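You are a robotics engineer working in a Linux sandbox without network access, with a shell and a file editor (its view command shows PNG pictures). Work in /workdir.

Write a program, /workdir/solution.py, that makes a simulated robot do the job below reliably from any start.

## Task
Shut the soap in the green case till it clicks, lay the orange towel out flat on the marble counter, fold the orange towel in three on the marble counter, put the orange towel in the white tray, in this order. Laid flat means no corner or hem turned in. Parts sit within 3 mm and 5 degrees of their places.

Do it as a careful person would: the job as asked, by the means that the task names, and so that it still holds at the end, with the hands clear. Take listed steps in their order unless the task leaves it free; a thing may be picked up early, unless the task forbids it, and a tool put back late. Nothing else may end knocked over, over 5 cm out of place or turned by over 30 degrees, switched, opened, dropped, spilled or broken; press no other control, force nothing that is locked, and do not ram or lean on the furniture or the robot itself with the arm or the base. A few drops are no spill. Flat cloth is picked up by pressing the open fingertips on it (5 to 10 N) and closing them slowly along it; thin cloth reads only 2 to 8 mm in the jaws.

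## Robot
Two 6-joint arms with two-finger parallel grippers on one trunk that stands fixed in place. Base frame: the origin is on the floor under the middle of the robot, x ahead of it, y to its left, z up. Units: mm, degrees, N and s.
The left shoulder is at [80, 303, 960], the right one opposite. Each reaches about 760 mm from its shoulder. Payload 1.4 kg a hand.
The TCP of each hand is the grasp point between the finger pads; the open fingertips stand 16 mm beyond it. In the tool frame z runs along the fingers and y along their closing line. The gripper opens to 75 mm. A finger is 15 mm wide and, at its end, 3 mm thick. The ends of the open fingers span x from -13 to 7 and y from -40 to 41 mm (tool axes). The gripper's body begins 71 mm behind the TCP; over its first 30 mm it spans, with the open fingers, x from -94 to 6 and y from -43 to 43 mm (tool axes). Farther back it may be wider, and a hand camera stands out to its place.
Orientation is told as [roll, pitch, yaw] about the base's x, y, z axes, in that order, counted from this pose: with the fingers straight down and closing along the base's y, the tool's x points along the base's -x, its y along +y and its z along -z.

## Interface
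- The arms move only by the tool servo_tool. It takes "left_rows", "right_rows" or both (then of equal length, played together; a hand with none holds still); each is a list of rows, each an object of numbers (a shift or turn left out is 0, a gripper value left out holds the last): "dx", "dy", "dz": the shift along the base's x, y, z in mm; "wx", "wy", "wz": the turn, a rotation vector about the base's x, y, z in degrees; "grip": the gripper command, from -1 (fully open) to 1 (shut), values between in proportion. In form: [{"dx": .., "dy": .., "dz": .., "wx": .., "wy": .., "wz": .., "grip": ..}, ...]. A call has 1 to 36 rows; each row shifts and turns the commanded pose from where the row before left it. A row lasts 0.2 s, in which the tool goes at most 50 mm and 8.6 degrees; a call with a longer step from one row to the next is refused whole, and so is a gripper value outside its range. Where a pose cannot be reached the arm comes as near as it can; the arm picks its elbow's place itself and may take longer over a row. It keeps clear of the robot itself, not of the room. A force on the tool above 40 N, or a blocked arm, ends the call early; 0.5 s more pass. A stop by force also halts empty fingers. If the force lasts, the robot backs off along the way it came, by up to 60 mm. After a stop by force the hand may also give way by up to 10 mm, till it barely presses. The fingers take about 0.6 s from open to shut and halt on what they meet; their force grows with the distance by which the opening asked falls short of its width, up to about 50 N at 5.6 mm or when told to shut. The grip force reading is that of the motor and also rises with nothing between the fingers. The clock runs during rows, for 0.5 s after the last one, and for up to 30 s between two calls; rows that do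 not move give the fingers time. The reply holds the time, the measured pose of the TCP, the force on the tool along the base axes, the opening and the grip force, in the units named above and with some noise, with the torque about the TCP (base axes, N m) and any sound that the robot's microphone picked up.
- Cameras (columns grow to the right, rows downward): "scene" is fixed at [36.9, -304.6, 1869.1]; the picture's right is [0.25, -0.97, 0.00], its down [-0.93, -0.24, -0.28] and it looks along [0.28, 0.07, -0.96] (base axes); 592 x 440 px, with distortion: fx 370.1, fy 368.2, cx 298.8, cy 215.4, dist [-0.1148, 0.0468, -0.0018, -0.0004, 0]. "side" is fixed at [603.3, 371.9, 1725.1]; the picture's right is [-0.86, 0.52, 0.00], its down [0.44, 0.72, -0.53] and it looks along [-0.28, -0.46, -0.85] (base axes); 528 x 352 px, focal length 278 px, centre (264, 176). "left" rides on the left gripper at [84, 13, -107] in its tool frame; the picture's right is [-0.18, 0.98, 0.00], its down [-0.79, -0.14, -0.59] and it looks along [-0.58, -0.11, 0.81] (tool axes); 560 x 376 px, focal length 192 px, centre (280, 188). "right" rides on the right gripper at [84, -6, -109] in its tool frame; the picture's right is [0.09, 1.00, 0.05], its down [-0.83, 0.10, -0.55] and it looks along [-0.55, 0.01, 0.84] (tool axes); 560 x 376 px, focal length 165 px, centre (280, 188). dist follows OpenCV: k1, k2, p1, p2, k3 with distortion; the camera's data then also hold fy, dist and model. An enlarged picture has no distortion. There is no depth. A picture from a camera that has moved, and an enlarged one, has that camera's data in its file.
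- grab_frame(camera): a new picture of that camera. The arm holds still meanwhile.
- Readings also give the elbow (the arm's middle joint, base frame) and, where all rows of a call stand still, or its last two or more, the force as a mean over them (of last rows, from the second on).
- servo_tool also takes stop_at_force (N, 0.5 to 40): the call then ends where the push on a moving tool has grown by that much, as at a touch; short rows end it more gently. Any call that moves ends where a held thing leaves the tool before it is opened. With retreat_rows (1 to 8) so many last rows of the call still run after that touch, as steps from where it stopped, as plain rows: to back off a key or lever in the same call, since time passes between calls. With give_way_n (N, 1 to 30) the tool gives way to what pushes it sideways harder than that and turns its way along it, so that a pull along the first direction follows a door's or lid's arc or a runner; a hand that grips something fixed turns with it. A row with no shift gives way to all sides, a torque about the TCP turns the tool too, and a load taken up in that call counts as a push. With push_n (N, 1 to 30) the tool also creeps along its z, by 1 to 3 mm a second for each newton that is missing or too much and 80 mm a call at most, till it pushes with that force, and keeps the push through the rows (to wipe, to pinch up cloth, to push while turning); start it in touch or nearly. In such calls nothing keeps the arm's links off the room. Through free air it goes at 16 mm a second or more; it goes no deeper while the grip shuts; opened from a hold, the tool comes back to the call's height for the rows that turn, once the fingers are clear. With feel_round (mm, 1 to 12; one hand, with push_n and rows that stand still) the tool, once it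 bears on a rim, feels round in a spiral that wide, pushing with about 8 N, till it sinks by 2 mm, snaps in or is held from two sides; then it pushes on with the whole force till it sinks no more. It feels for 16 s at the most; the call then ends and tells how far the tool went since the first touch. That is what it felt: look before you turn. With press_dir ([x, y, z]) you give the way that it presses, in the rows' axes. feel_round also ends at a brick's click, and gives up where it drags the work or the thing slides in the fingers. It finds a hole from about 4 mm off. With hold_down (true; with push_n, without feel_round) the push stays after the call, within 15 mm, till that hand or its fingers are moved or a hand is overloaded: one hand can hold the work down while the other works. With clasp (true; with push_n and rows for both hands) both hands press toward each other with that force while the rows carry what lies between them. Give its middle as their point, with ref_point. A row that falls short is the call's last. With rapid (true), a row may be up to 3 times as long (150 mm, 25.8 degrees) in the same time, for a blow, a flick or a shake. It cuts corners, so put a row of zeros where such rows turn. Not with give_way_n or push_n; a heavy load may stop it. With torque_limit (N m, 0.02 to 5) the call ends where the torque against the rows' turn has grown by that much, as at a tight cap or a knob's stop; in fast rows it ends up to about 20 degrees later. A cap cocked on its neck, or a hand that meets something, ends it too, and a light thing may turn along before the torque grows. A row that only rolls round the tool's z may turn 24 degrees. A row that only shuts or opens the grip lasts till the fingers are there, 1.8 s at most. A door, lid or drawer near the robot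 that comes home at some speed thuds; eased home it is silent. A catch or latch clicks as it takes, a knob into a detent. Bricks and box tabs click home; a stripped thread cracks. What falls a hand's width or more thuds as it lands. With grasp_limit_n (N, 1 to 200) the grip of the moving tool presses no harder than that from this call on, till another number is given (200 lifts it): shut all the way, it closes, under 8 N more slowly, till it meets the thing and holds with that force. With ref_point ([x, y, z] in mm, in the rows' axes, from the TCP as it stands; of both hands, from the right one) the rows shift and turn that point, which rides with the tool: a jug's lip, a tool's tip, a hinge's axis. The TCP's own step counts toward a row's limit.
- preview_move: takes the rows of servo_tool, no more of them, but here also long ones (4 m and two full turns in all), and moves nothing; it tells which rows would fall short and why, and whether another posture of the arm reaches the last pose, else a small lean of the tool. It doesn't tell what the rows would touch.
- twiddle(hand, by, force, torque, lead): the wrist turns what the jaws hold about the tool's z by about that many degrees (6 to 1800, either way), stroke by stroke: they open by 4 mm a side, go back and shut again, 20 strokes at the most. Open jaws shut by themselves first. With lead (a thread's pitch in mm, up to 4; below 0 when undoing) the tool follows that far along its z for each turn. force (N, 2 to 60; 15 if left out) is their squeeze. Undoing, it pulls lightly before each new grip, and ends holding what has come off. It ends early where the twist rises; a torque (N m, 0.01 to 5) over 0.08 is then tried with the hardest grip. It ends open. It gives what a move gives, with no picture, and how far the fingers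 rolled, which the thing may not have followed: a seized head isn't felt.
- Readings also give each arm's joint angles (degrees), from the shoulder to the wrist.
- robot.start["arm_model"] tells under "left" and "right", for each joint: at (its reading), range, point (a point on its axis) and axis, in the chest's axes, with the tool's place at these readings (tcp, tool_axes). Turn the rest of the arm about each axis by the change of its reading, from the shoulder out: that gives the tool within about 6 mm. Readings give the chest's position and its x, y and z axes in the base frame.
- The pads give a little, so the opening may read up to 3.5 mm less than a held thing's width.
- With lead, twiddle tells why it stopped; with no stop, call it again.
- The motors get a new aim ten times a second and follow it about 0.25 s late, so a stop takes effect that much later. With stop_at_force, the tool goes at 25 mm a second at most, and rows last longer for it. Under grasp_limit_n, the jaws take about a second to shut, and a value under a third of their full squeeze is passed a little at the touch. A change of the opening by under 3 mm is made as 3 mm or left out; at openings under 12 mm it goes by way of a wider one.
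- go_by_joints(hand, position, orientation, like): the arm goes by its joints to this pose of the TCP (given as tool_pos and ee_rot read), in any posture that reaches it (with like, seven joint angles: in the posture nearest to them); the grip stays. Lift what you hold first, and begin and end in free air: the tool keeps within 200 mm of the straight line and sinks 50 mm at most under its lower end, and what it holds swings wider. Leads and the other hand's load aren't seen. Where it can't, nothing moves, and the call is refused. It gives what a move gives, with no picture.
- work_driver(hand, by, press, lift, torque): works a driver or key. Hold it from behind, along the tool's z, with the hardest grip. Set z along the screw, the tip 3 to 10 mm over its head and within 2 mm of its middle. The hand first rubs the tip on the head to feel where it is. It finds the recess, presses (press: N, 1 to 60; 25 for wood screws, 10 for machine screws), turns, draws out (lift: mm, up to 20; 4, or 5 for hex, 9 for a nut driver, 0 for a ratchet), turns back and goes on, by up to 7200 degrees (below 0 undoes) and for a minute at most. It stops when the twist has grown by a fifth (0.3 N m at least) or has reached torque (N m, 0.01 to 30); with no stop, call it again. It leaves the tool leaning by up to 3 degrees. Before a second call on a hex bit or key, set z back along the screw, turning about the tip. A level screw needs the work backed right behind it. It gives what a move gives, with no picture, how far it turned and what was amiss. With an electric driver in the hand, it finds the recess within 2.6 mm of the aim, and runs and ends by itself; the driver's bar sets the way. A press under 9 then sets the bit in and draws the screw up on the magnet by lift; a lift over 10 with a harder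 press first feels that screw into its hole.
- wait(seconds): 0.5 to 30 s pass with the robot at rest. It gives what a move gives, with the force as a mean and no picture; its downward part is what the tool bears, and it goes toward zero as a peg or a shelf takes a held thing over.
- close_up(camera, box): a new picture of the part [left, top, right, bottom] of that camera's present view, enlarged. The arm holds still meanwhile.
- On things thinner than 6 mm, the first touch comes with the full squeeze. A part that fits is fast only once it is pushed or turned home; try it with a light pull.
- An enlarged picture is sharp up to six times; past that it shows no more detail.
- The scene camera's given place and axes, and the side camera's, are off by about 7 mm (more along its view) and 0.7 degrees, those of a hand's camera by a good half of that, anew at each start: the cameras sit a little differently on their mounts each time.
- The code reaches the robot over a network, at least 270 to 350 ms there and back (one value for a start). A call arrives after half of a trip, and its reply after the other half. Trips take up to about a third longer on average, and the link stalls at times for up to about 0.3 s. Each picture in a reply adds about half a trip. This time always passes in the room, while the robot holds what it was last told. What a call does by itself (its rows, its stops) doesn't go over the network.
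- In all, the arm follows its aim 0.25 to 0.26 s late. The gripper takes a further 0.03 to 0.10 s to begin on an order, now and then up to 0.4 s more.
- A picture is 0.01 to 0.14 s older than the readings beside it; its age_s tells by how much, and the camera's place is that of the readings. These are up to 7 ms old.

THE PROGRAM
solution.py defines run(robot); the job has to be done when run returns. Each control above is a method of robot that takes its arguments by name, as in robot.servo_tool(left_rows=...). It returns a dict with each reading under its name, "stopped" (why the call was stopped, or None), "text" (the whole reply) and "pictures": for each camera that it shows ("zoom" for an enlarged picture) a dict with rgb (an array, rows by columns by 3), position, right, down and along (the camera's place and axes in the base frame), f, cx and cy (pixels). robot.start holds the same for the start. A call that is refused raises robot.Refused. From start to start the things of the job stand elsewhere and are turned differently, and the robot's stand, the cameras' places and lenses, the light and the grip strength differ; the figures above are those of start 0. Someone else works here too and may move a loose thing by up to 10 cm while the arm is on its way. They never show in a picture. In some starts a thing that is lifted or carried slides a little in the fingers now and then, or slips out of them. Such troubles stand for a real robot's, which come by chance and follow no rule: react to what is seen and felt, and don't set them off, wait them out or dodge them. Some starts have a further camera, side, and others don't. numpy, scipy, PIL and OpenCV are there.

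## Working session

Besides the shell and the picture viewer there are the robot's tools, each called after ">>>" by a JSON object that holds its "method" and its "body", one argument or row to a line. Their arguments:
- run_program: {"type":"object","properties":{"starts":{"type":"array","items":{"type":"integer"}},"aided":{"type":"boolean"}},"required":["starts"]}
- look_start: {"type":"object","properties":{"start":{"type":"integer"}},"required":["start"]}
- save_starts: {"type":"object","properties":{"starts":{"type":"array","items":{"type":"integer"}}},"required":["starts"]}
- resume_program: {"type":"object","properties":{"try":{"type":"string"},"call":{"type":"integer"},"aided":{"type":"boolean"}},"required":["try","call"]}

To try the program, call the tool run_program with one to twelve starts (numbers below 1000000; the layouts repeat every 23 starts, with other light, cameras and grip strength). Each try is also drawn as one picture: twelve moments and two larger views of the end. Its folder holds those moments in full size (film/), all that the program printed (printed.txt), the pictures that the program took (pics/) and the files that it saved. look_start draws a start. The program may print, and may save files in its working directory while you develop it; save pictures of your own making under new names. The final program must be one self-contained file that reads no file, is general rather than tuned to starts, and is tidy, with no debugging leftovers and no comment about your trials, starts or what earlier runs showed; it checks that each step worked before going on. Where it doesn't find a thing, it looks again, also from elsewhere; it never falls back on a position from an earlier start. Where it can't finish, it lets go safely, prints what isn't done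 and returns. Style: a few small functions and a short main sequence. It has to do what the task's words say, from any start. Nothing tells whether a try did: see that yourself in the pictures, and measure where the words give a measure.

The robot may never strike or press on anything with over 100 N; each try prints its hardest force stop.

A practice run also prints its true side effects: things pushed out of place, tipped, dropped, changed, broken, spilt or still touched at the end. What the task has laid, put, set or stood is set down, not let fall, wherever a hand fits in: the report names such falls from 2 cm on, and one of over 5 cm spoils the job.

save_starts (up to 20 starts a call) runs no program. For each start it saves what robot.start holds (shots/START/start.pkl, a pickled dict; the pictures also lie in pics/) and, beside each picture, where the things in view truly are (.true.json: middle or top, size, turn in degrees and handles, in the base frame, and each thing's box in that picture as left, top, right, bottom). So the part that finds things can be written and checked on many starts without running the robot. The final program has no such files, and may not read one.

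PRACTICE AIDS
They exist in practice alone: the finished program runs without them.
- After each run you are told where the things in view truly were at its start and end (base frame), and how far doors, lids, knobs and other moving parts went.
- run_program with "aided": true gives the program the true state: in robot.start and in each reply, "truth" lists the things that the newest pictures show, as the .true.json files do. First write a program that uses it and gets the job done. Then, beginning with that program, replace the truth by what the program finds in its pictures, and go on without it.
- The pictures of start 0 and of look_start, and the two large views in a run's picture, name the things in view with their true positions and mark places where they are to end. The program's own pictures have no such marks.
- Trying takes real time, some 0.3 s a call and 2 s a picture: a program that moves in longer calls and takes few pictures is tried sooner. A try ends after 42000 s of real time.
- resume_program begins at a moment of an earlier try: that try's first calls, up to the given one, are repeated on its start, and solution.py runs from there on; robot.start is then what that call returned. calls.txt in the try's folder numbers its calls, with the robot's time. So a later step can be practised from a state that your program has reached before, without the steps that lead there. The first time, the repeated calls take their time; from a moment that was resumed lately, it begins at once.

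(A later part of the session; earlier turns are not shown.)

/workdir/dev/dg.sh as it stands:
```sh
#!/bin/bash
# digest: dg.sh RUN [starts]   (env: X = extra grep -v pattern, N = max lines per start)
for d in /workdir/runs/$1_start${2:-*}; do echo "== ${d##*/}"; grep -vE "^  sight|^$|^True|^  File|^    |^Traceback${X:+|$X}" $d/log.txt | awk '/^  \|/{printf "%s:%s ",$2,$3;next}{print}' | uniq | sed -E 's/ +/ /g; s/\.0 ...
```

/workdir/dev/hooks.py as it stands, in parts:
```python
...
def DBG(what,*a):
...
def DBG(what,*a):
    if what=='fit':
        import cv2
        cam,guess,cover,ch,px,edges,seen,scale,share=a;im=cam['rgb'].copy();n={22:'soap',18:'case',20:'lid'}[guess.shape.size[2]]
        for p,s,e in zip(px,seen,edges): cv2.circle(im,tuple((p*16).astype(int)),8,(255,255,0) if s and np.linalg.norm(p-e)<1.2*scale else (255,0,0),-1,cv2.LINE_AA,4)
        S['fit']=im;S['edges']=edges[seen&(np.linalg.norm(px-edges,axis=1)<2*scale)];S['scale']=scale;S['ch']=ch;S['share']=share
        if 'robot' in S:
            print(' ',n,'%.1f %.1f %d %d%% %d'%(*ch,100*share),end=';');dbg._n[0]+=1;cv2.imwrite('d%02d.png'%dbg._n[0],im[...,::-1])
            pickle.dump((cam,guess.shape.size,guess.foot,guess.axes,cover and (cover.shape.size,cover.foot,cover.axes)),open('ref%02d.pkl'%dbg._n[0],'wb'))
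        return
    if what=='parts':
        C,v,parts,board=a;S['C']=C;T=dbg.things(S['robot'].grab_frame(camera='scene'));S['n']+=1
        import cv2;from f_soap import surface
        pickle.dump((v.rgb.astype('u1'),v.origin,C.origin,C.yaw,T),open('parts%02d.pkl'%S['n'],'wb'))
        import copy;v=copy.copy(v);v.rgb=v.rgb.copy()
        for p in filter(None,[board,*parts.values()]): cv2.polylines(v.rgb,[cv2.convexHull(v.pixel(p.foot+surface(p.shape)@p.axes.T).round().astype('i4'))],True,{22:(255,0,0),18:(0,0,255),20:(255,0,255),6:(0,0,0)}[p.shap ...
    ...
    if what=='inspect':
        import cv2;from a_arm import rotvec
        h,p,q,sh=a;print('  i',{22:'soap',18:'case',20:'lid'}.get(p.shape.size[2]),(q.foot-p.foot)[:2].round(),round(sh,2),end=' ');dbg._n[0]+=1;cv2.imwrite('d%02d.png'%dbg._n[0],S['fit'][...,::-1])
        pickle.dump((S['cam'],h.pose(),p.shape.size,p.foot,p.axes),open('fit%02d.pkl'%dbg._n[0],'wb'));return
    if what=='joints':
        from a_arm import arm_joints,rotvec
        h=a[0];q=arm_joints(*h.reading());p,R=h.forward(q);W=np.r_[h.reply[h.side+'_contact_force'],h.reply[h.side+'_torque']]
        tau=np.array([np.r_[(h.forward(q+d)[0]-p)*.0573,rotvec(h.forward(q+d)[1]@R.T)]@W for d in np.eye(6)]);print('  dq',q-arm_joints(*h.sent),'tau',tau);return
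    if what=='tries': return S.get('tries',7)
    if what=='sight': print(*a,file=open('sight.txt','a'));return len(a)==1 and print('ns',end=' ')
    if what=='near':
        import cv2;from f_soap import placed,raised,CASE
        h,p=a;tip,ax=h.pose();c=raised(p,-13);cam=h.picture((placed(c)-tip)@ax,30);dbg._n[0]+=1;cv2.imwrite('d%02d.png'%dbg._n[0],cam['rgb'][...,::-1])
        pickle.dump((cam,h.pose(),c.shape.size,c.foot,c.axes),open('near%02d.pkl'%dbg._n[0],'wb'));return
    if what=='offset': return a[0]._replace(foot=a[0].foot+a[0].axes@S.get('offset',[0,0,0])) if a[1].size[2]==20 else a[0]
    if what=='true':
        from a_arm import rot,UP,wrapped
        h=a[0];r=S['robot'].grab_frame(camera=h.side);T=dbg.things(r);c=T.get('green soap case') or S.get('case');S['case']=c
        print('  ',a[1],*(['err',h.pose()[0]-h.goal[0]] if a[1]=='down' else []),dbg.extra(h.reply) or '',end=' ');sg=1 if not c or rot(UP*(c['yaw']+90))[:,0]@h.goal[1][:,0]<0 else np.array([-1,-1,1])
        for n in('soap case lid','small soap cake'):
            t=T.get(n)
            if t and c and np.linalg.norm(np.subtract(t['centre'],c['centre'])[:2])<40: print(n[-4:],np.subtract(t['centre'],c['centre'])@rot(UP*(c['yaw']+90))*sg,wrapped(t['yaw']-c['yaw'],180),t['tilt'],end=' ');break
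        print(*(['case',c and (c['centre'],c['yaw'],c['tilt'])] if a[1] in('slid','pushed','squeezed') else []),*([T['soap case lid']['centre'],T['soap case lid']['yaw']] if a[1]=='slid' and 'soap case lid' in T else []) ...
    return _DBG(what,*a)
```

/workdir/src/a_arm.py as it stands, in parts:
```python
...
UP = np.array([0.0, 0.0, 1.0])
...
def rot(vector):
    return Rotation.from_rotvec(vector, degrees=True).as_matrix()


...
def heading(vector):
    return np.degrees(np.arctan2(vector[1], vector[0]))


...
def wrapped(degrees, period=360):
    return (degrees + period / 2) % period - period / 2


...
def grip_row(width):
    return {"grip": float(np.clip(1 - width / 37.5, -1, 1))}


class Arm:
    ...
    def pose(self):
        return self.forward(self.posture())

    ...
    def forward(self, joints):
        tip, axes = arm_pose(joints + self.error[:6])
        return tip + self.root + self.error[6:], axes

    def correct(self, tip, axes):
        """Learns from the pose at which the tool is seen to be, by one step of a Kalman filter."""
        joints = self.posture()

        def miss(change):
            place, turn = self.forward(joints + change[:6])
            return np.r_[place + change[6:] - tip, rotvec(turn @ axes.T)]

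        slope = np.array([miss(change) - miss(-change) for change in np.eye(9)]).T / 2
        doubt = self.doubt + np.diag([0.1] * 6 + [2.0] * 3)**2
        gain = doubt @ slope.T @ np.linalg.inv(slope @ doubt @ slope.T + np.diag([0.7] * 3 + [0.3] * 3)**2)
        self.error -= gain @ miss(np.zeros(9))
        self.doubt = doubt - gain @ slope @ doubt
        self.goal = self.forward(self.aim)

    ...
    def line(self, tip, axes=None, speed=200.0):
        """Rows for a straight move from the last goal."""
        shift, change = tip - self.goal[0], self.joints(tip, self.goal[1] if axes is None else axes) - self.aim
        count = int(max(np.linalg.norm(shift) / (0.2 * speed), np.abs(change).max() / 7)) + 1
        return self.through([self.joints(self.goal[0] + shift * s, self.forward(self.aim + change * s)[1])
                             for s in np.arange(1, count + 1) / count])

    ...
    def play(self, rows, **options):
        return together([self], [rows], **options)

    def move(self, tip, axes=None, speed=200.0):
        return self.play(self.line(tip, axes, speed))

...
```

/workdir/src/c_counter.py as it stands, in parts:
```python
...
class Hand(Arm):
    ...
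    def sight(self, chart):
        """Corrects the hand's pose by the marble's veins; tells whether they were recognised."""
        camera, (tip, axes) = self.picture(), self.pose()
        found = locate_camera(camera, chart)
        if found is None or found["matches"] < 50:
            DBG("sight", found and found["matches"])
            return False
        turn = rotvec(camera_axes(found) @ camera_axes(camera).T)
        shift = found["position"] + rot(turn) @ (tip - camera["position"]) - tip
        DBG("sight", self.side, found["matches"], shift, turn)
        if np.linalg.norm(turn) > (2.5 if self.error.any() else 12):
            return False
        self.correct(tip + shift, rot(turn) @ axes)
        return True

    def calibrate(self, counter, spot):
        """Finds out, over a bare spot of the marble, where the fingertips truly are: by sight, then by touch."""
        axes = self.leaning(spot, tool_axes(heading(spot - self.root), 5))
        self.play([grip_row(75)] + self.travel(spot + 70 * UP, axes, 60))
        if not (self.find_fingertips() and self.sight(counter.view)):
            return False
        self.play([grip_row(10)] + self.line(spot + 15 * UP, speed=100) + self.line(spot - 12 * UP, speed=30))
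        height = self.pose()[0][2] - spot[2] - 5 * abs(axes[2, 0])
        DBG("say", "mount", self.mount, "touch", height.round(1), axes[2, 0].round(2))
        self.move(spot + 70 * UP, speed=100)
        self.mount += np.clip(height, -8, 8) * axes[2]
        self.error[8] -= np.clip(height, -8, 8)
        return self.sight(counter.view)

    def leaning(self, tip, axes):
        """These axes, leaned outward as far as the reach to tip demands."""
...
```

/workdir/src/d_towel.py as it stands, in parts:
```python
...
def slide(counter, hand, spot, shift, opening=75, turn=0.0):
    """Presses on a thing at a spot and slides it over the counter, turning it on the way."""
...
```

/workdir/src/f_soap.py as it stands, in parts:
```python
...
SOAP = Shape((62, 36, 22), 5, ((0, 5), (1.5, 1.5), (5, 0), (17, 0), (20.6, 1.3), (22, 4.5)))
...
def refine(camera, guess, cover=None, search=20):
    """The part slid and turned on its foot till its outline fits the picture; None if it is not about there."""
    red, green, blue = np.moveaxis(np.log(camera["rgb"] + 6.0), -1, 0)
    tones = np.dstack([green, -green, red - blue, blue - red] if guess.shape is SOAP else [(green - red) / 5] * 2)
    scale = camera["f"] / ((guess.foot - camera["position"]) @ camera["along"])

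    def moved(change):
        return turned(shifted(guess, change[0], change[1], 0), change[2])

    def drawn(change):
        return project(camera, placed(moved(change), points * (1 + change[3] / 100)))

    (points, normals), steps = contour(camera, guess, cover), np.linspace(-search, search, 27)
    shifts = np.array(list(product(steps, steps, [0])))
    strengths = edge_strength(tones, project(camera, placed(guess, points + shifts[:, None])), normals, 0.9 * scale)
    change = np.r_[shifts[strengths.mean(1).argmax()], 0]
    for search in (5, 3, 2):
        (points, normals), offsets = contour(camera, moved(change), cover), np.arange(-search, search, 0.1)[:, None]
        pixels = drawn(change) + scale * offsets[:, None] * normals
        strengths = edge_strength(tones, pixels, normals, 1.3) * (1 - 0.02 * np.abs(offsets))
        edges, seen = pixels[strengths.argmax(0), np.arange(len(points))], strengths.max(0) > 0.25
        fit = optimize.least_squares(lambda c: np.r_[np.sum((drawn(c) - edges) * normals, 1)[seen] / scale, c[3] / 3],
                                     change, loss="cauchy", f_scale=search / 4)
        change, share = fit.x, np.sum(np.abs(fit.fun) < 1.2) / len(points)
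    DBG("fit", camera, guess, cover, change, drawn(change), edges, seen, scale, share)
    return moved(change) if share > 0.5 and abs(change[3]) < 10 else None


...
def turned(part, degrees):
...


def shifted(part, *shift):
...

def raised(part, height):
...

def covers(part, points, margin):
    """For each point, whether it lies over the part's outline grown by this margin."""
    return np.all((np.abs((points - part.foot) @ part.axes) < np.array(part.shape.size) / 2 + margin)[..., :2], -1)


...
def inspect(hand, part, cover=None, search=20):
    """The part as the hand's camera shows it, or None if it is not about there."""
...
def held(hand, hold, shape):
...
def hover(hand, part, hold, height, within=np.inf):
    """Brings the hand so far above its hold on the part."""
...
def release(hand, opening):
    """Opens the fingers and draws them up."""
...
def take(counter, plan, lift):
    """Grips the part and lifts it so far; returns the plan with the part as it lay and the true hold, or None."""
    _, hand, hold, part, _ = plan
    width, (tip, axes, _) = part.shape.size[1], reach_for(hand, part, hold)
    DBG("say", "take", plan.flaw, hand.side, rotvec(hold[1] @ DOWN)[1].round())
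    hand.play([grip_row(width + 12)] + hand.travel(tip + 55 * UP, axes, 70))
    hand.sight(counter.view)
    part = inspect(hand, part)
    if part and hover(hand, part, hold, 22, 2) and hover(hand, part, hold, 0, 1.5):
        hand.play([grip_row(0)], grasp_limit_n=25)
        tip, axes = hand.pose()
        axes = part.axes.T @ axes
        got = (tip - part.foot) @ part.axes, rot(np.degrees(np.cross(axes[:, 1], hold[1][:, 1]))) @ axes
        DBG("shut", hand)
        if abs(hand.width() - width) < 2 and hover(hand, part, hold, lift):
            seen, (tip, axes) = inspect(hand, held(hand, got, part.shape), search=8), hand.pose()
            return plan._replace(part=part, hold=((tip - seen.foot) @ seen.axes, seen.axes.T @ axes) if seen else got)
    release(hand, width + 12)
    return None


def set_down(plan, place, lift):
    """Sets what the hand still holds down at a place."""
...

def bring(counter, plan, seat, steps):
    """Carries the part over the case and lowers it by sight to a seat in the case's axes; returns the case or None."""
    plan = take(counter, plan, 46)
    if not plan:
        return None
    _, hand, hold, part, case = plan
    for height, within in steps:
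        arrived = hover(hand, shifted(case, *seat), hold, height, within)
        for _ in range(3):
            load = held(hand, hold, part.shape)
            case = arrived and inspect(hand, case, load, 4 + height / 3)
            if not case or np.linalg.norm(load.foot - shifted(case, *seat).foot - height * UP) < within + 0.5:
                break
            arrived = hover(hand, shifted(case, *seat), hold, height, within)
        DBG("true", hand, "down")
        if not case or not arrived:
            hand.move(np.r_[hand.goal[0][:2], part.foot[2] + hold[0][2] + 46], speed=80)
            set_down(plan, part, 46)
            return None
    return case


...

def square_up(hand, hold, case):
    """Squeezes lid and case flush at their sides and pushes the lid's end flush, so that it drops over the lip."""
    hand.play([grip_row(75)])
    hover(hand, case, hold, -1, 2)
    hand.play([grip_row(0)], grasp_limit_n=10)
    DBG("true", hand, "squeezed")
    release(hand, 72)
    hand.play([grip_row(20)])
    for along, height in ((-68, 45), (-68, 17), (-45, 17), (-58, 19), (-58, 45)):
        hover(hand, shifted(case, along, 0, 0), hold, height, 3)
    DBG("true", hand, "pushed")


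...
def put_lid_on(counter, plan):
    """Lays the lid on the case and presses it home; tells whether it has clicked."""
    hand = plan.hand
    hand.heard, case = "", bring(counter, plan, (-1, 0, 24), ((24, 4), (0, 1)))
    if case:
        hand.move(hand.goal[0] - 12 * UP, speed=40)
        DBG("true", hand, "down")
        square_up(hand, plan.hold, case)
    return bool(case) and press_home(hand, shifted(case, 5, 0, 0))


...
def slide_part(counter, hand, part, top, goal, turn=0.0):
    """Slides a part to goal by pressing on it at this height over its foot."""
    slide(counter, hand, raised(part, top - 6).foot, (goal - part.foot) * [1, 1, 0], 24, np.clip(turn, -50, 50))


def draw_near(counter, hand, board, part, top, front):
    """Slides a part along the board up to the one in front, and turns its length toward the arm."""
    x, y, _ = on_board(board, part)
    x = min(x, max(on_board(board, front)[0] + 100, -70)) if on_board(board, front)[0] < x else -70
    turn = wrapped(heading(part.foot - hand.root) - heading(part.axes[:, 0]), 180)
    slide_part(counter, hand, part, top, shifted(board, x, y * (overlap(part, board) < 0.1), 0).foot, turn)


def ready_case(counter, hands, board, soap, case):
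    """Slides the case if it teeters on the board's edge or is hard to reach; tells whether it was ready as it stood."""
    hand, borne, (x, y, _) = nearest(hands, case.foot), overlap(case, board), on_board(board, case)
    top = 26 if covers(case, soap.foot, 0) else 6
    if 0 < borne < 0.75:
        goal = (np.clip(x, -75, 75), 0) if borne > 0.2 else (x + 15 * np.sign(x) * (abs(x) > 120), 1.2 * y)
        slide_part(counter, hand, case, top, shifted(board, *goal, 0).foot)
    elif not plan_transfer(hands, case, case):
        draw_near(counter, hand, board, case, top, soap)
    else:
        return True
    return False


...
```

```bash
cd /workdir && N=60 dev/dg.sh 045 11 | tail -8 | sed -E 's/part:0\.0//g'; python3 - <<'E'
p='src/f_soap.py';s=open(p).read()
s=s.replace('''        return turned(shifted(guess, change[0], change[1], 0), change[2])
''','''        return raised(shifted(guess, *change[:2], middle)._replace(axes=guess.axes @ rot(change[3:])), -middle)
''').replace('''points * (1 + change[3] / 100)''','''points * (1 + change[2] / 100)''').replace('''    change = np.r_[shifts[strengths.mean(1).argmax()], 0]
''','''    change = np.r_[shifts[strengths.mean(1).argmax()], 0, 0, 0]
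    stiffness = np.array([0, 0, 0.1, 3, 3, 0] if cover else [0, 0, 0.1, 0.08, 0.08, 0])
''').replace('''        fit = optimize.least_squares(lambda c: np.r_[np.sum((drawn(c) - edges) * normals, 1)[seen] / scale, c[3] / 3],
                                     change, loss="cauchy", f_scale=search / 4)
        change, share = fit.x, np.sum(np.abs(fit.fun) < 1.2) / len(points)
''','''        change = optimize.least_squares(lambda c: np.r_[misses(c), np.tile(c * stiffness, 10)], change,
                                        loss="cauchy", f_scale=search / 4).x
    share = np.sum(np.abs(misses(change)) < 1.2) / len(points)
''').replace("abs(change[3]) < 10","abs(change[2]) < 10").replace('''    (points, normals), steps =''','''    def misses(change):
        return np.sum((drawn(change) - edges) * normals, 1)[seen] / scale

    (points, normals), steps =''').replace('''    scale = camera["f"] / ((guess.foot - camera["position"]) @ camera["along"])
''','''    scale, middle = camera["f"] / ((guess.foot - camera["position"]) @ camera["along"]), guess.shape.size[2] / 2
''').replace("The part slid and turned on its foot till","The part moved till")
s=s.replace('''    part = inspect(hand, part)
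    if part and''','''    part = inspect(hand, part)
    part = part and levelled(part)
    if part and''').replace("abs(hand.width() - width) < 2 and","abs(hand.width() - width) < 4 and")
s=s.replace('''def covers(''','''def levelled(part):
    middle = part.shape.size[2] / 2
    return raised(raised(part, middle)._replace(axes=rot(UP * heading(part.axes[:, 0]))), -middle)


def covers(''')
a=s.index('def bring');b=s.index('def square_up')
s=s[:a]+'''def bring(counter, plan, steps):
    """Carries the part over the case and lowers the fingertips by sight to these heights; returns the case or None."""
    plan = take(counter, plan, 46)
    if not plan:
        return None
    _, hand, hold, part, case = plan
    for height, within in steps:
        height += abs(5 * hold[1][2, 0]) - hold[0][2]
        for _ in range(4):
            arrived = hover(hand, case, hold, height, within)
            load = held(hand, hold, part.shape)
            case = arrived and inspect(hand, case, load, height / 2)
            if not case:
                hand.move(np.r_[hand.goal[0][:2], part.foot[2] + hold[0][2] + 46], speed=80)
                return set_down(plan, part, 46)
            if np.linalg.norm(load.foot - case.foot - height * UP) < within + 0.5:
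                break
        DBG("true", hand, "down")
    return case


def put_soap_in(counter, plan):
    """Lets the soap go with the fingertips just over the rim, then narrows them so that the case cannot hang on."""
    hand, width = plan.hand, SOAP.size[1]
    if bring(counter, plan, ((54, 4), (36, 1.5), (23.5, 1))):
        hand.play([grip_row(width + 5)] + hand.line(hand.goal[0] + 12 * UP, speed=40) + [{}, grip_row(width - 8)])
        release(hand, width + 5)


'''+s[b:]
s=s.replace("bring(counter, plan, (-1, 0, 24), ((24, 4), (0, 1)))","bring(counter, plan, ((54, 4), (30, 1)))").replace("hand.move(hand.goal[0] - 12 * UP, speed=40)","hand.move(hand.goal[0] - 12 * UP - case.axes[:, 0], speed=40)")
s=s.replace('''    slide(counter, hand, raised(part, top - 6).foot, (goal - part.foot) * [1, 1, 0], 24, np.clip(turn, -50, 50))''','''    slide(counter, hand, raised(part, top - 6).foot, (goal - part.foot) * [1, 1, 0], 20 + 0.6 * abs(turn), turn)''').replace('''    turn = wrapped(heading(part.foot - hand.root) - heading(part.axes[:, 0]), 180)
''','''    turn = np.clip(wrapped(heading(part.foot - hand.root) - heading(part.axes[:, 0]), 180), -50, 50)
''')
open(p,'w').write(s)
p='dev/hooks.py';s=open(p).read()
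s=s.replace("'%.1f %.1f %d %d%% %d'%(*ch,100*share)","'%.0f %.0f %d%% t%d %d'%(*ch[:3],np.hypot(*ch[3:5]),100*share)").replace("S.get('tries',7)","S.get('tries',10)").replace("*(['err',h.pose()[0]-h.goal[0]] if a[1]=='down' else []),","")
open(p,'w').write(s)
p='src/a_arm.py';s=open(p).read()
s=s.replace("def correct(self, tip, axes):","def correct(self, tip, axes, noise):").replace("np.diag([0.7] * 3 + [0.3] * 3)**2)","np.diag([noise] * 3 + [0.4 * noise] * 3)**2)")
open(p,'w').write(s)
p='src/c_counter.py';s=open(p).read()
s=s.replace('found["matches"] < 50','found["matches"] < 30').replace("self.correct(tip + shift, rot(turn) @ axes)",'self.correct(tip + shift, rot(turn) @ axes, 0.6 + (50 / found["matches"])**3)')
s=s.replace("spot - 12 * UP","spot - 10 * UP").replace("- 5 * abs(axes[2, 0])","- 3 * abs(axes[2, 0])").replace("        return self.sight(counter.view)\n\n    def leaning","        return True\n\n    def leaning").replace("        self.error[8] -= np.clip(height, -8, 8)\n","        self.error[8] -= np.clip(height, -8, 8)\n        self.goal = self.forward(self.aim)\n")
open(p,'w').write(s)
E
cat runs/045_start15/sight.txt | head -4; tail -3 runs/045_start15/sight.txt
```

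```text
 lid 0.4 -1.3 -1 -1% 97;w 55.8
 lid -1.3 -1 0 0% 99; case 0.7 -4.2 1 0% 101; down err [-1.7 -1.1 -2.5] lid [-2.8 3.4 45 ] -1 0 
 case 0.5 0.8 0 0% 101; down err [-0.3 0.1 0.6] lid [-1.9 -0.4 25 ] 0 0 
 down err [2.1 -1.6 5.5] lid [1.4 -1.7 20 ] 0 0 
 squeezed lid [0 0 14.] 0 0 case ([367 83 772] -103 0)
 free lid [0 0 14.] 0 0 
 pushed lid [0 0 14.] 0 0 case ([378 81 772] -104 0)
 18 {'heard': 'snap'} lid [0 0 13.] 0 0 
left 99 [ 14.9 -18.4   1.6] [-0.9 -1.1 -1.8]
33
right 208 [ 13.7 -21.    5.4] [-2.6  3.   0.6]
right 196 [ 0.5 -0.5 -1.8] [-0.2  0.1 -0. ]
left 87 [ 0.4  0.6 -0.2] [-0.  0. -0.]
left 81 [-0.   0.2  0. ] [-0.  -0.   0.1]
34
```

>>> {"method": "run_program", "body": {
  "starts": [6,15,40,2],
  "aided": true
}}

```text
start 6: the program ran to its end; ended at 352 s after 216 calls; force stops 0; side effects: none; picture: runs/046_start6/film.png
truly, at the start (base frame, mm): green soap case middle [512.0, 157.0, 778.0], turned 171.0 degrees; small soap cake middle [440.0, 147.0, 779.0], turned -1.0 degrees; soap case lid middle [633.0, 226.0, 779.0], turned -53.0 degrees; orange towel middle [522.0, -370.0, 782.0], its own corners [[493.0, -277.0, 766.0], [601.0, -378.0, 765.0], [678.0, -408.0, 768.0], [388.0, -430.0, 768.0]], 35% lying open; marble counter top [528.0, 223.0, 763.0], turned -87.0 degrees; white tray top [532.0, 398.0, 767.0], turned 5.0 degrees; soap board middle [545.0, 220.0, 766.0], turned 6.0 degrees; white tray middle [532.0, 398.0, 775.0], turned 5.0 degrees
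truly, at the end (base frame, mm): green soap case middle [503.0, 227.0, 778.0], turned 173.0 degrees; small soap cake middle [502.0, 226.0, 784.0], turned -7.0 degrees; soap case lid middle [503.0, 227.0, 791.0], turned -7.0 degrees; orange towel middle [522.0, -370.0, 782.0], its own corners [[493.0, -277.0, 766.0], [601.0, -378.0, 765.0], [678.0, -408.0, 768.0], [388.0, -430.0, 768.0]], 35% lying open; marble counter top [528.0, 223.0, 763.0], turned -87.0 degrees; white tray top [532.0, 398.0, 767.0], turned 5.0 degrees; soap board middle [545.0, 220.0, 766.0], turned 6.0 degrees; white tray middle [532.0, 398.0, 775.0], turned 5.0 degrees; crusher lever middle [770.0, 141.0, 907.0], turned to 80.0 degrees (shut 0.0, open 80.0); tablet crusher middle [751.0, 70.0, 796.0], turned -15.0 degrees; right hearing aid middle [820.0, 252.0, 772.0], turned -136.0 degrees; hearing aid dish middle [837.0, 269.0, 770.0], turned -136.0 degrees; top hearing drawer middle [506.0, 7.0, 581.0], slid to 63.9 (shut 0.0, open 380.0); left hearing aid middle [853.0, 284.0, 772.0], turned -136.0 degrees; comb middle [784.0, 459.0, 765.0], turned -85.0 degrees; rechargeable battery middle [880.0, 184.0, 788.0], turned -45.0 degrees
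truly, parts that move: top hearing drawer slides from 0 (shut) to 380 (open) mm: 63.9 at the start, 63.9 to 63.9 on the way, 63.9 at the end; crusher lever turns from 0 (shut) to 80 (open) degrees: 80 at the start, 80 to 80 on the way, 80 at the end; tuesday lid turns from 0 (shut) to 115 (open) degrees: -0 at the start, -0 to -0 on the way, -0 at the end; monday lid turns from 0 (shut) to 115 (open) degrees: -0 at the start, -0 to -0 on the way, -0 at the end; wednesday lid turns from 0 (shut) to 115 (open) degrees: -0 at the start, -0 to -0 on the way, -0 at the end; thursday lid turns from 0 (shut) to 115 (open) degrees: -0 at the start, -0 to -0 on the way, -0 at the end; saturday lid turns from 0 (shut) to 115 (open) degrees: -0 at the start, -0 to -0 on the way, -0 at the end; friday lid turns from 0 (shut) to 115 (open) degrees: -0 at the start, -0 to -0 on the way, -0 at the end
None

start 15: the program ran to its end; ended at 517 s after 265 calls; force stops 0; side effects: none; picture: runs/046_start15/film.png
truly, at the start (base frame, mm): green soap case middle [574.0, 48.0, 780.0], turned -23.0 degrees; small soap cake middle [467.0, 81.0, 782.0], turned 156.0 degrees; soap case lid middle [705.0, 98.0, 781.0], turned -174.0 degrees; orange towel middle [628.0, -482.0, 784.0], its own corners [[582.0, -396.0, 768.0], [707.0, -476.0, 768.0], [792.0, -470.0, 773.0], [525.0, -561.0, 770.0]], 33% lying open; marble counter top [582.0, 95.0, 765.0], turned -88.0 degrees; white tray top [597.0, 275.0, 769.0], turned 4.0 degrees; white tray middle [597.0, 275.0, 778.0], turned 4.0 degrees
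truly, at the end (base frame, mm): green soap case middle [500.0, 73.0, 780.0], turned 86.0 degrees; small soap cake middle [500.0, 76.0, 787.0], turned -94.0 degrees; soap case lid middle [707.0, 98.0, 780.0], turned -173.0 degrees; orange towel middle [628.0, -482.0, 784.0], its own corners [[582.0, -396.0, 768.0], [707.0, -476.0, 768.0], [792.0, -470.0, 773.0], [525.0, -561.0, 770.0]], 33% lying open; marble counter top [582.0, 95.0, 765.0], turned -88.0 degrees; white tray top [594.0, 267.0, 769.0], turned 3.0 degrees; soap board middle [580.0, 93.0, 768.0], turned 6.0 degrees; white tray middle [594.0, 267.0, 778.0], turned 3.0 degrees; crusher lever middle [781.0, 19.0, 909.0], turned to 80.0 degrees (shut 0.0, open 80.0); tablet crusher middle [806.0, -50.0, 798.0], turned 19.0 degrees; comb middle [783.0, 301.0, 768.0], turned -90.0 degrees; top hearing drawer middle [620.0, -119.0, 583.0], slid to 0.0 (shut 0.0, open 380.0); top tablet drawer middle [608.0, 311.0, 583.0], slid to 0.0 (shut 0.0, open 380.0); left hearing aid middle [880.0, 147.0, 774.0], turned -74.0 degrees; hearing aid dish middle [886.0, 125.0, 772.0], turned -74.0 degrees; right hearing aid middle [892.0, 103.0, 774.0], turned -74.0 degrees
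truly, parts that move: top hearing drawer slides from 0 (shut) to 380 (open) mm: 0 at the start, 0 to 0 on the way, 0 at the end; crusher lever turns from 0 (shut) to 80 (open) degrees: 80 at the start, 80 to 80 on the way, 80 at the end; sunday lid turns from 0 (shut) to 115 (open) degrees: -0 at the start, -0 to -0 on the way, -0 at the end; monday lid turns from 0 (shut) to 115 (open) degrees: -0 at the start, -0 to -0 on the way, -0 at the end; tuesday lid turns from 0 (shut) to 115 (open) degrees: -0 at the start, -0 to -0 on the way, -0 at the end; wednesday lid turns from 0 (shut) to 115 (open) degrees: -0 at the start, -0 to -0 on the way, -0 at the end; top tablet drawer slides from 0 (shut) to 380 (open) mm: 0 at the start, 0 to 0 on the way, 0 at the end; thursday lid turns from 0 (shut) to 115 (open) degrees: -0 at the start, -0 to -0 on the way, -0 at the end
None  Failed('the lid does not click shut')

start 40: the program ran to its end; ended at 420 s after 174 calls; force stops 0; side effects: none; picture: runs/046_start40/film.png
truly, at the start (base frame, mm): green soap case middle [608.0, 184.0, 790.0], turned -1.0 degrees; small soap cake middle [540.0, 119.0, 791.0], turned 0.0 degrees; soap case lid middle [695.0, 97.0, 790.0], turned 54.0 degrees; orange towel middle [672.0, -422.0, 793.0], its own corners [[646.0, -325.0, 777.0], [752.0, -433.0, 777.0], [823.0, -463.0, 790.0], [539.0, -485.0, 778.0]], 35% lying open; marble counter top [629.0, 181.0, 774.0], turned -86.0 degrees; white tray top [635.0, 350.0, 778.0], turned 3.0 degrees; white tray middle [635.0, 350.0, 787.0], turned 3.0 degrees
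truly, at the end (base frame, mm): green soap case middle [712.0, 138.0, 790.0], turned 69.0 degrees; small soap cake middle [565.0, 42.0, 785.0], turned 17.0 degrees; soap case lid middle [759.0, 51.0, 788.0], turned 20.0 degrees; orange towel middle [672.0, -422.0, 793.0], its own corners [[646.0, -325.0, 777.0], [752.0, -433.0, 777.0], [823.0, -463.0, 790.0], [539.0, -485.0, 778.0]], 35% lying open; marble counter top [629.0, 181.0, 774.0], turned -86.0 degrees; white tray top [650.0, 335.0, 778.0], turned 10.0 degrees; soap board middle [626.0, 146.0, 777.0], turned -3.0 degrees; crusher lever middle [837.0, 141.0, 919.0], turned to 80.0 degrees (shut 0.0, open 80.0); tablet crusher middle [861.0, 72.0, 807.0], turned 19.0 degrees; white tray middle [650.0, 335.0, 787.0], turned 10.0 degrees; left hearing aid middle [931.0, 243.0, 783.0], turned -55.0 degrees; hearing aid dish middle [944.0, 224.0, 781.0], turned -55.0 degrees; right hearing aid middle [958.0, 205.0, 783.0], turned -55.0 degrees; comb middle [822.0, 395.0, 777.0], turned -87.0 degrees; rechargeable battery middle [1000.0, 137.0, 799.0], turned 4.0 degrees; top hearing drawer middle [676.0, -32.0, 592.0], slid to 0.0 (shut 0.0, open 380.0)
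truly, parts that move: top hearing drawer slides from 0 (shut) to 380 (open) mm: 0 at the start, 0 to 0 on the way, 0 at the end; crusher lever turns from 0 (shut) to 80 (open) degrees: 80 at the start, 80 to 80 on the way, 80 at the end; sunday lid turns from 0 (shut) to 115 (open) degrees: -0 at the start, -0 to -0 on the way, -0 at the end; monday lid turns from 0 (shut) to 115 (open) degrees: -0 at the start, -0 to -0 on the way, -0 at the end; tuesday lid turns from 0 (shut) to 115 (open) degrees: -0 at the start, -0 to -0 on the way, -0 at the end; wednesday lid turns from 0 (shut) to 115 (open) degrees: -0 at the start, -0 to -0 on the way, -0 at the end; top tablet drawer slides from 0 (shut) to 380 (open) mm: 0 at the start, 0 to 0 on the way, 0 at the end; thursday lid turns from 0 (shut) to 115 (open) degrees: -0 at the start, -0 to -0 on the way, -0 at the end
None  Failed('the lid does not click shut')

start 2: the program ran to its end; ended at 163 s after 96 calls; force stops 0; side effects: none; picture: runs/046_start2/film.png
truly, at the start (base frame, mm): green soap case middle [408.0, 227.0, 780.0], turned -20.0 degrees; small soap cake middle [329.0, 234.0, 781.0], turned -12.0 degrees; soap case lid middle [497.0, 213.0, 780.0], turned -7.0 degrees; orange towel middle [452.0, -304.0, 783.0], its own corners [[411.0, -213.0, 767.0], [531.0, -300.0, 767.0], [613.0, -312.0, 772.0], [331.0, -389.0, 767.0]], 36% lying open; marble counter top [416.0, 264.0, 765.0], turned -87.0 degrees; white tray top [418.0, 451.0, 768.0], turned 3.0 degrees; white tray middle [418.0, 451.0, 777.0], turned 3.0 degrees; tablet middle [571.0, -156.0, 771.0], turned 10.0 degrees; soap board middle [426.0, 216.0, 767.0], turned -11.0 degrees; tablet counting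 tray middle [583.0, -108.0, 769.0], turned -80.0 degrees; tablet middle [603.0, -105.0, 771.0], turned 10.0 degrees; tablet middle [610.0, -149.0, 771.0], turned 10.0 degrees; blue face flannel middle [567.0, 662.0, 770.0], its own corners [[542.0, 572.0, 767.0], [543.0, 573.0, 773.0], [520.0, 739.0, 773.0], [516.0, 739.0, 767.0]], 56% lying open; medicine cup middle [594.0, -257.0, 785.0], turned 3.0 degrees; top tablet drawer middle [393.0, 478.0, 582.0], slid to 42.6 (shut 0.0, open 380.0); comb middle [623.0, 479.0, 767.0], turned -89.0 degrees
truly, at the end (base frame, mm): green soap case middle [415.0, 239.0, 780.0], turned -21.0 degrees; small soap cake middle [414.0, 239.0, 786.0], turned -19.0 degrees; soap case lid middle [415.0, 239.0, 793.0], turned -21.0 degrees; orange towel middle [452.0, -304.0, 783.0], its own corners [[411.0, -213.0, 767.0], [531.0, -300.0, 767.0], [613.0, -312.0, 772.0], [331.0, -389.0, 767.0]], 36% lying open; marble counter top [416.0, 264.0, 765.0], turned -87.0 degrees; white tray top [418.0, 451.0, 768.0], turned 3.0 degrees; soap board middle [426.0, 215.0, 767.0], turned -11.0 degrees; white tray middle [418.0, 451.0, 777.0], turned 3.0 degrees; crusher lever middle [667.0, 186.0, 909.0], turned to 80.0 degrees (shut 0.0, open 80.0); tablet crusher middle [643.0, 117.0, 797.0], turned -19.0 degrees; right hearing aid middle [718.0, 346.0, 773.0], turned -94.0 degrees; comb middle [623.0, 479.0, 767.0], turned -89.0 degrees; top hearing drawer middle [461.0, 51.0, 582.0], slid to 0.0 (shut 0.0, open 380.0); rechargeable battery middle [752.0, 201.0, 789.0], turned 41.0 degrees; hearing aid dish middle [719.0, 369.0, 771.0], turned -94.0 degrees; left hearing aid middle [721.0, 391.0, 773.0], turned -94.0 degrees
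truly, parts that move: top tablet drawer slides from 0 (shut) to 380 (open) mm: 42.6 at the start, 42.6 to 42.6 on the way, 42.6 at the end; top hearing drawer slides from 0 (shut) to 380 (open) mm: 0 at the start, 0 to 0 on the way, 0 at the end; crusher lever turns from 0 (shut) to 80 (open) degrees: 80 at the start, 80 to 80 on the way, 80 at the end; sunday lid turns from 0 (shut) to 115 (open) degrees: -0 at the start, -0 to -0 on the way, -0 at the end; monday lid turns from 0 (shut) to 115 (open) degrees: -0 at the start, -0 to -0 on the way, -0 at the end; wednesday lid turns from 0 (shut) to 115 (open) degrees: -0 at the start, -0 to -0 on the way, -0 at the end; thursday lid turns from 0 (shut) to 115 (open) degrees: -0 at the start, -0 to -0 on the way, -0 at the end
None
```

```bash
cd /workdir; W=150 N=30 dev/dg.sh 046 | sed -E 's/(part:0\.0[0-9]+ )+//g; s/ (case|soap|lid) -?[0-2] -?[0-2] -?[0-3]% t[0-2] (100|[789][0-9]);/./g; s/pinch left at \[[^]]*\]//; s/err \[[^]]*\]//' | awk '/^==|take/{printf "\n"}{printf "%s ",$0}'
```

```text
== 046_start15 mount [-2.1 5.7 0.6] touch -2.2 -0.51 mount [-7.3 -3 4.7] touch 5.5 -0.09  yaw -27 lean 30  4.5 slid case ([579 90 780] -23 0) [705 98 781  yaw -40 lean 25  6 slid case ([566 82 780] 8 0) [705 98 781] -1  yaw -46 lean 10  8.6 slid case ([564 82 780] 10 0) [705 98 781]   yaw -45 lean 10  8.9 slid case ([567 83 780] 11 0) [705 98 781]  
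take 5 left -30 .w 35.5  soap 3 -1 3% t0 94; case 3 -3 1% t0 99;. down cake [1.2 0.8 44 ] 0 0  . down cake [-1.2 -0.8 26 ] 0 0  . down cake [-0 -0 14.] -1 0   free cake [-0.9 0.5 7 ] -4 0  case -1 -2 0% t0 100;.seen [0.6 -0.1 4 ] 
take 5 left -30  soap 4 -0 2% t4 97;w 35.8 . case -10 -6 2% t0 99;. down cake [1.3 0.5 37 ] 0 1  .. down cake [-0 -0 19.] 0 1  ... down cake [0.5 -1.3 7 ] -1 1   free cake [-0.8 -1.8 7 ] 0 0  case -1 -1 0% t0 100;.seen [0.6 2.3 4 ] 
take 4 left -25 .w 55.4 . free cake [0.4 -3.1 7 ] -1 0  case -1 -0 0% t0 100; soap -0 3 0% t1 100;seen [0.4 3.4 4 ] 
take 1 left -10  soap 5 -1 2% t4 95;w 35.5 stopped: stopped in row 3 (left hand): the held thing left the tool; the commanded p []  free cake [-0.9 -2.7 13 ] 0 23  case -0 -0 0% t0 100; soap -1 0 1% t9 100;seen [-0.3 2.4 4.1]   yaw -35 lean 55  4 slid cake [-4.9 -1.4 6 ] -1 9 case ([464 24 781] 85 9) [707 98 780] -173 
== 046_start2 mount [-7.7 2.8 3.7] touch 3.7 -0.09 mount [-3.1 -4.8 -2.3] touch 5 -0.09 
take 0 left -5  soap 5 4 0% t0 100;w 35.4 . case 5 5 0% t0 95;. down cake [-0.1 3.2 43 ] 0 0  . down cake [0.9 0.3 26 ] 1 1  . down cake [0.9 0.3 14 ] 1 0   free cake [-0.3 0.9 6 ] 2 0  case 1 -0 0% t0 100;.seen [0.8 0.7 4 ] 
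take 0 left -5 ns lid 5 5 0% t4 98;w 55.6  lid -3 -1 0% t0 100; case 5 3 0% t0 100;. down lid [-1.3 0.6 46 ] 0 0  . down lid [1.3 -0.6 23 ] 0 0   down lid [1.5 1.6 19 ] 0 0   squeezed lid [-0.9 -0.3 14 ] 0 0 case ([408 227 780] -20 0)  free lid [-0.9 -0.3 14 ] 0 0   pushed lid [0 0 14.] 0 0 case ([415 240 780] -21 0)  24 {'heard': 'snap'} lid [0 0 13.] 0 0  
== 046_start40 mount [-3.2 1.8 4.3] touch -2.8 -0.39 mount [-5.3 -3.2 4.3] touch 0.5 -0.17 ns  yaw -28 lean 55  14.1 slid case ([698 133 790] 21 0) [745 60 7  yaw -31 lean 50  4.9 slid case ([687 122 790] 49 0) [751 55 78  yaw -23 lean 45  4.9 slid case ([707 140 790] 70 0) [759 51 78  yaw -16 lean 45  3.7 slid case ([707 140 790] 69 0) [759 51 788  yaw -16 lean 45  5.8 slid case ([711 139 790] 69 0) [759 51 788  yaw -16 lean 50  3.5 slid case ([711 139 790] 69 0) [759 51 78  yaw -16 lean 50  3.5 slid case ([712 138 790] 69 0) [759 51 78  yaw -16 lean 50  3.1 slid case ([712 138 790] 69 0) [759 51 78  yaw -16 lean 50  4.4 slid case ([712 138 790] 69 0) [759 51 78  yaw -16 lean 50  3.1 slid case ([712 138 790] 69 0) [759 51 78 a_arm.Failed: the lid does not click shut 
== 046_start6 mount [-7.9 -4.3 3.9] touch 2.1 -0.09 mount [-3.2 0.6 -0.1] touch 1.7 -0.09  yaw -17 lean 5  6.3 slid case ([509 215 778] 171 0) [633 226 77 
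take 0 left -5  soap 1 0 0% t7 99;w 35.4  soap 5 -0 0% t2 89; case 3 -0 0% t0 94;. down cake [-6.1 0 42 ] 1 14  . down cake [-3.4 2.5 24 ] 1 14  ... down cake [-4.1 0.4 13 ] 1 13   free cake [-4.6 3.2 6 ] 0 0  case 1 -1 0% t0 100; soap -4 2 0% t1 100;seen [-5.1 3.5 4 ] 
take 0 left -5  soap 1 -2 0% t4 98;w 35.3  soap -3 -2 0% t0 93; case 0 3 0% t0 97; down cake [0.3 -2 39 ] 0 1  . down cake [-0 -0 23.] 1 1  . down cake [-0.2 1 10 ] 1 1   free cake [-0.3 2 6 ] 1 0  case -1 -2 0% t0 100;.seen [0.3 1.7 4 ] 
take 5 left -30  lid 3 -4 1% t0 100;w 55.9 stopped: stopped in row 3 (left hand): the held thing left the tool; the commanded p []  free cake [-0.3 2 6 ] 1 0  case -1 -2 0% t0 100;.seen [0.3 1.7 4 ] 
take 5 left -30 .w 55.5  lid 3 2 2% t0 96;. down lid [-3.3 1.5 52 ] 0 0  .... down lid [-0 -0 29.] 0 0   down lid [-2.3 1.7 19 ] 0 0   squeezed lid [-3 -0.5 19 ] 0 0 case ([502 216 778] 171 0)  free lid [-3.3 1.5 19 ] 0 8   pushed lid [0.7 2.1 16 ] 0 6 case ([503 225 778] 173 0) 
```

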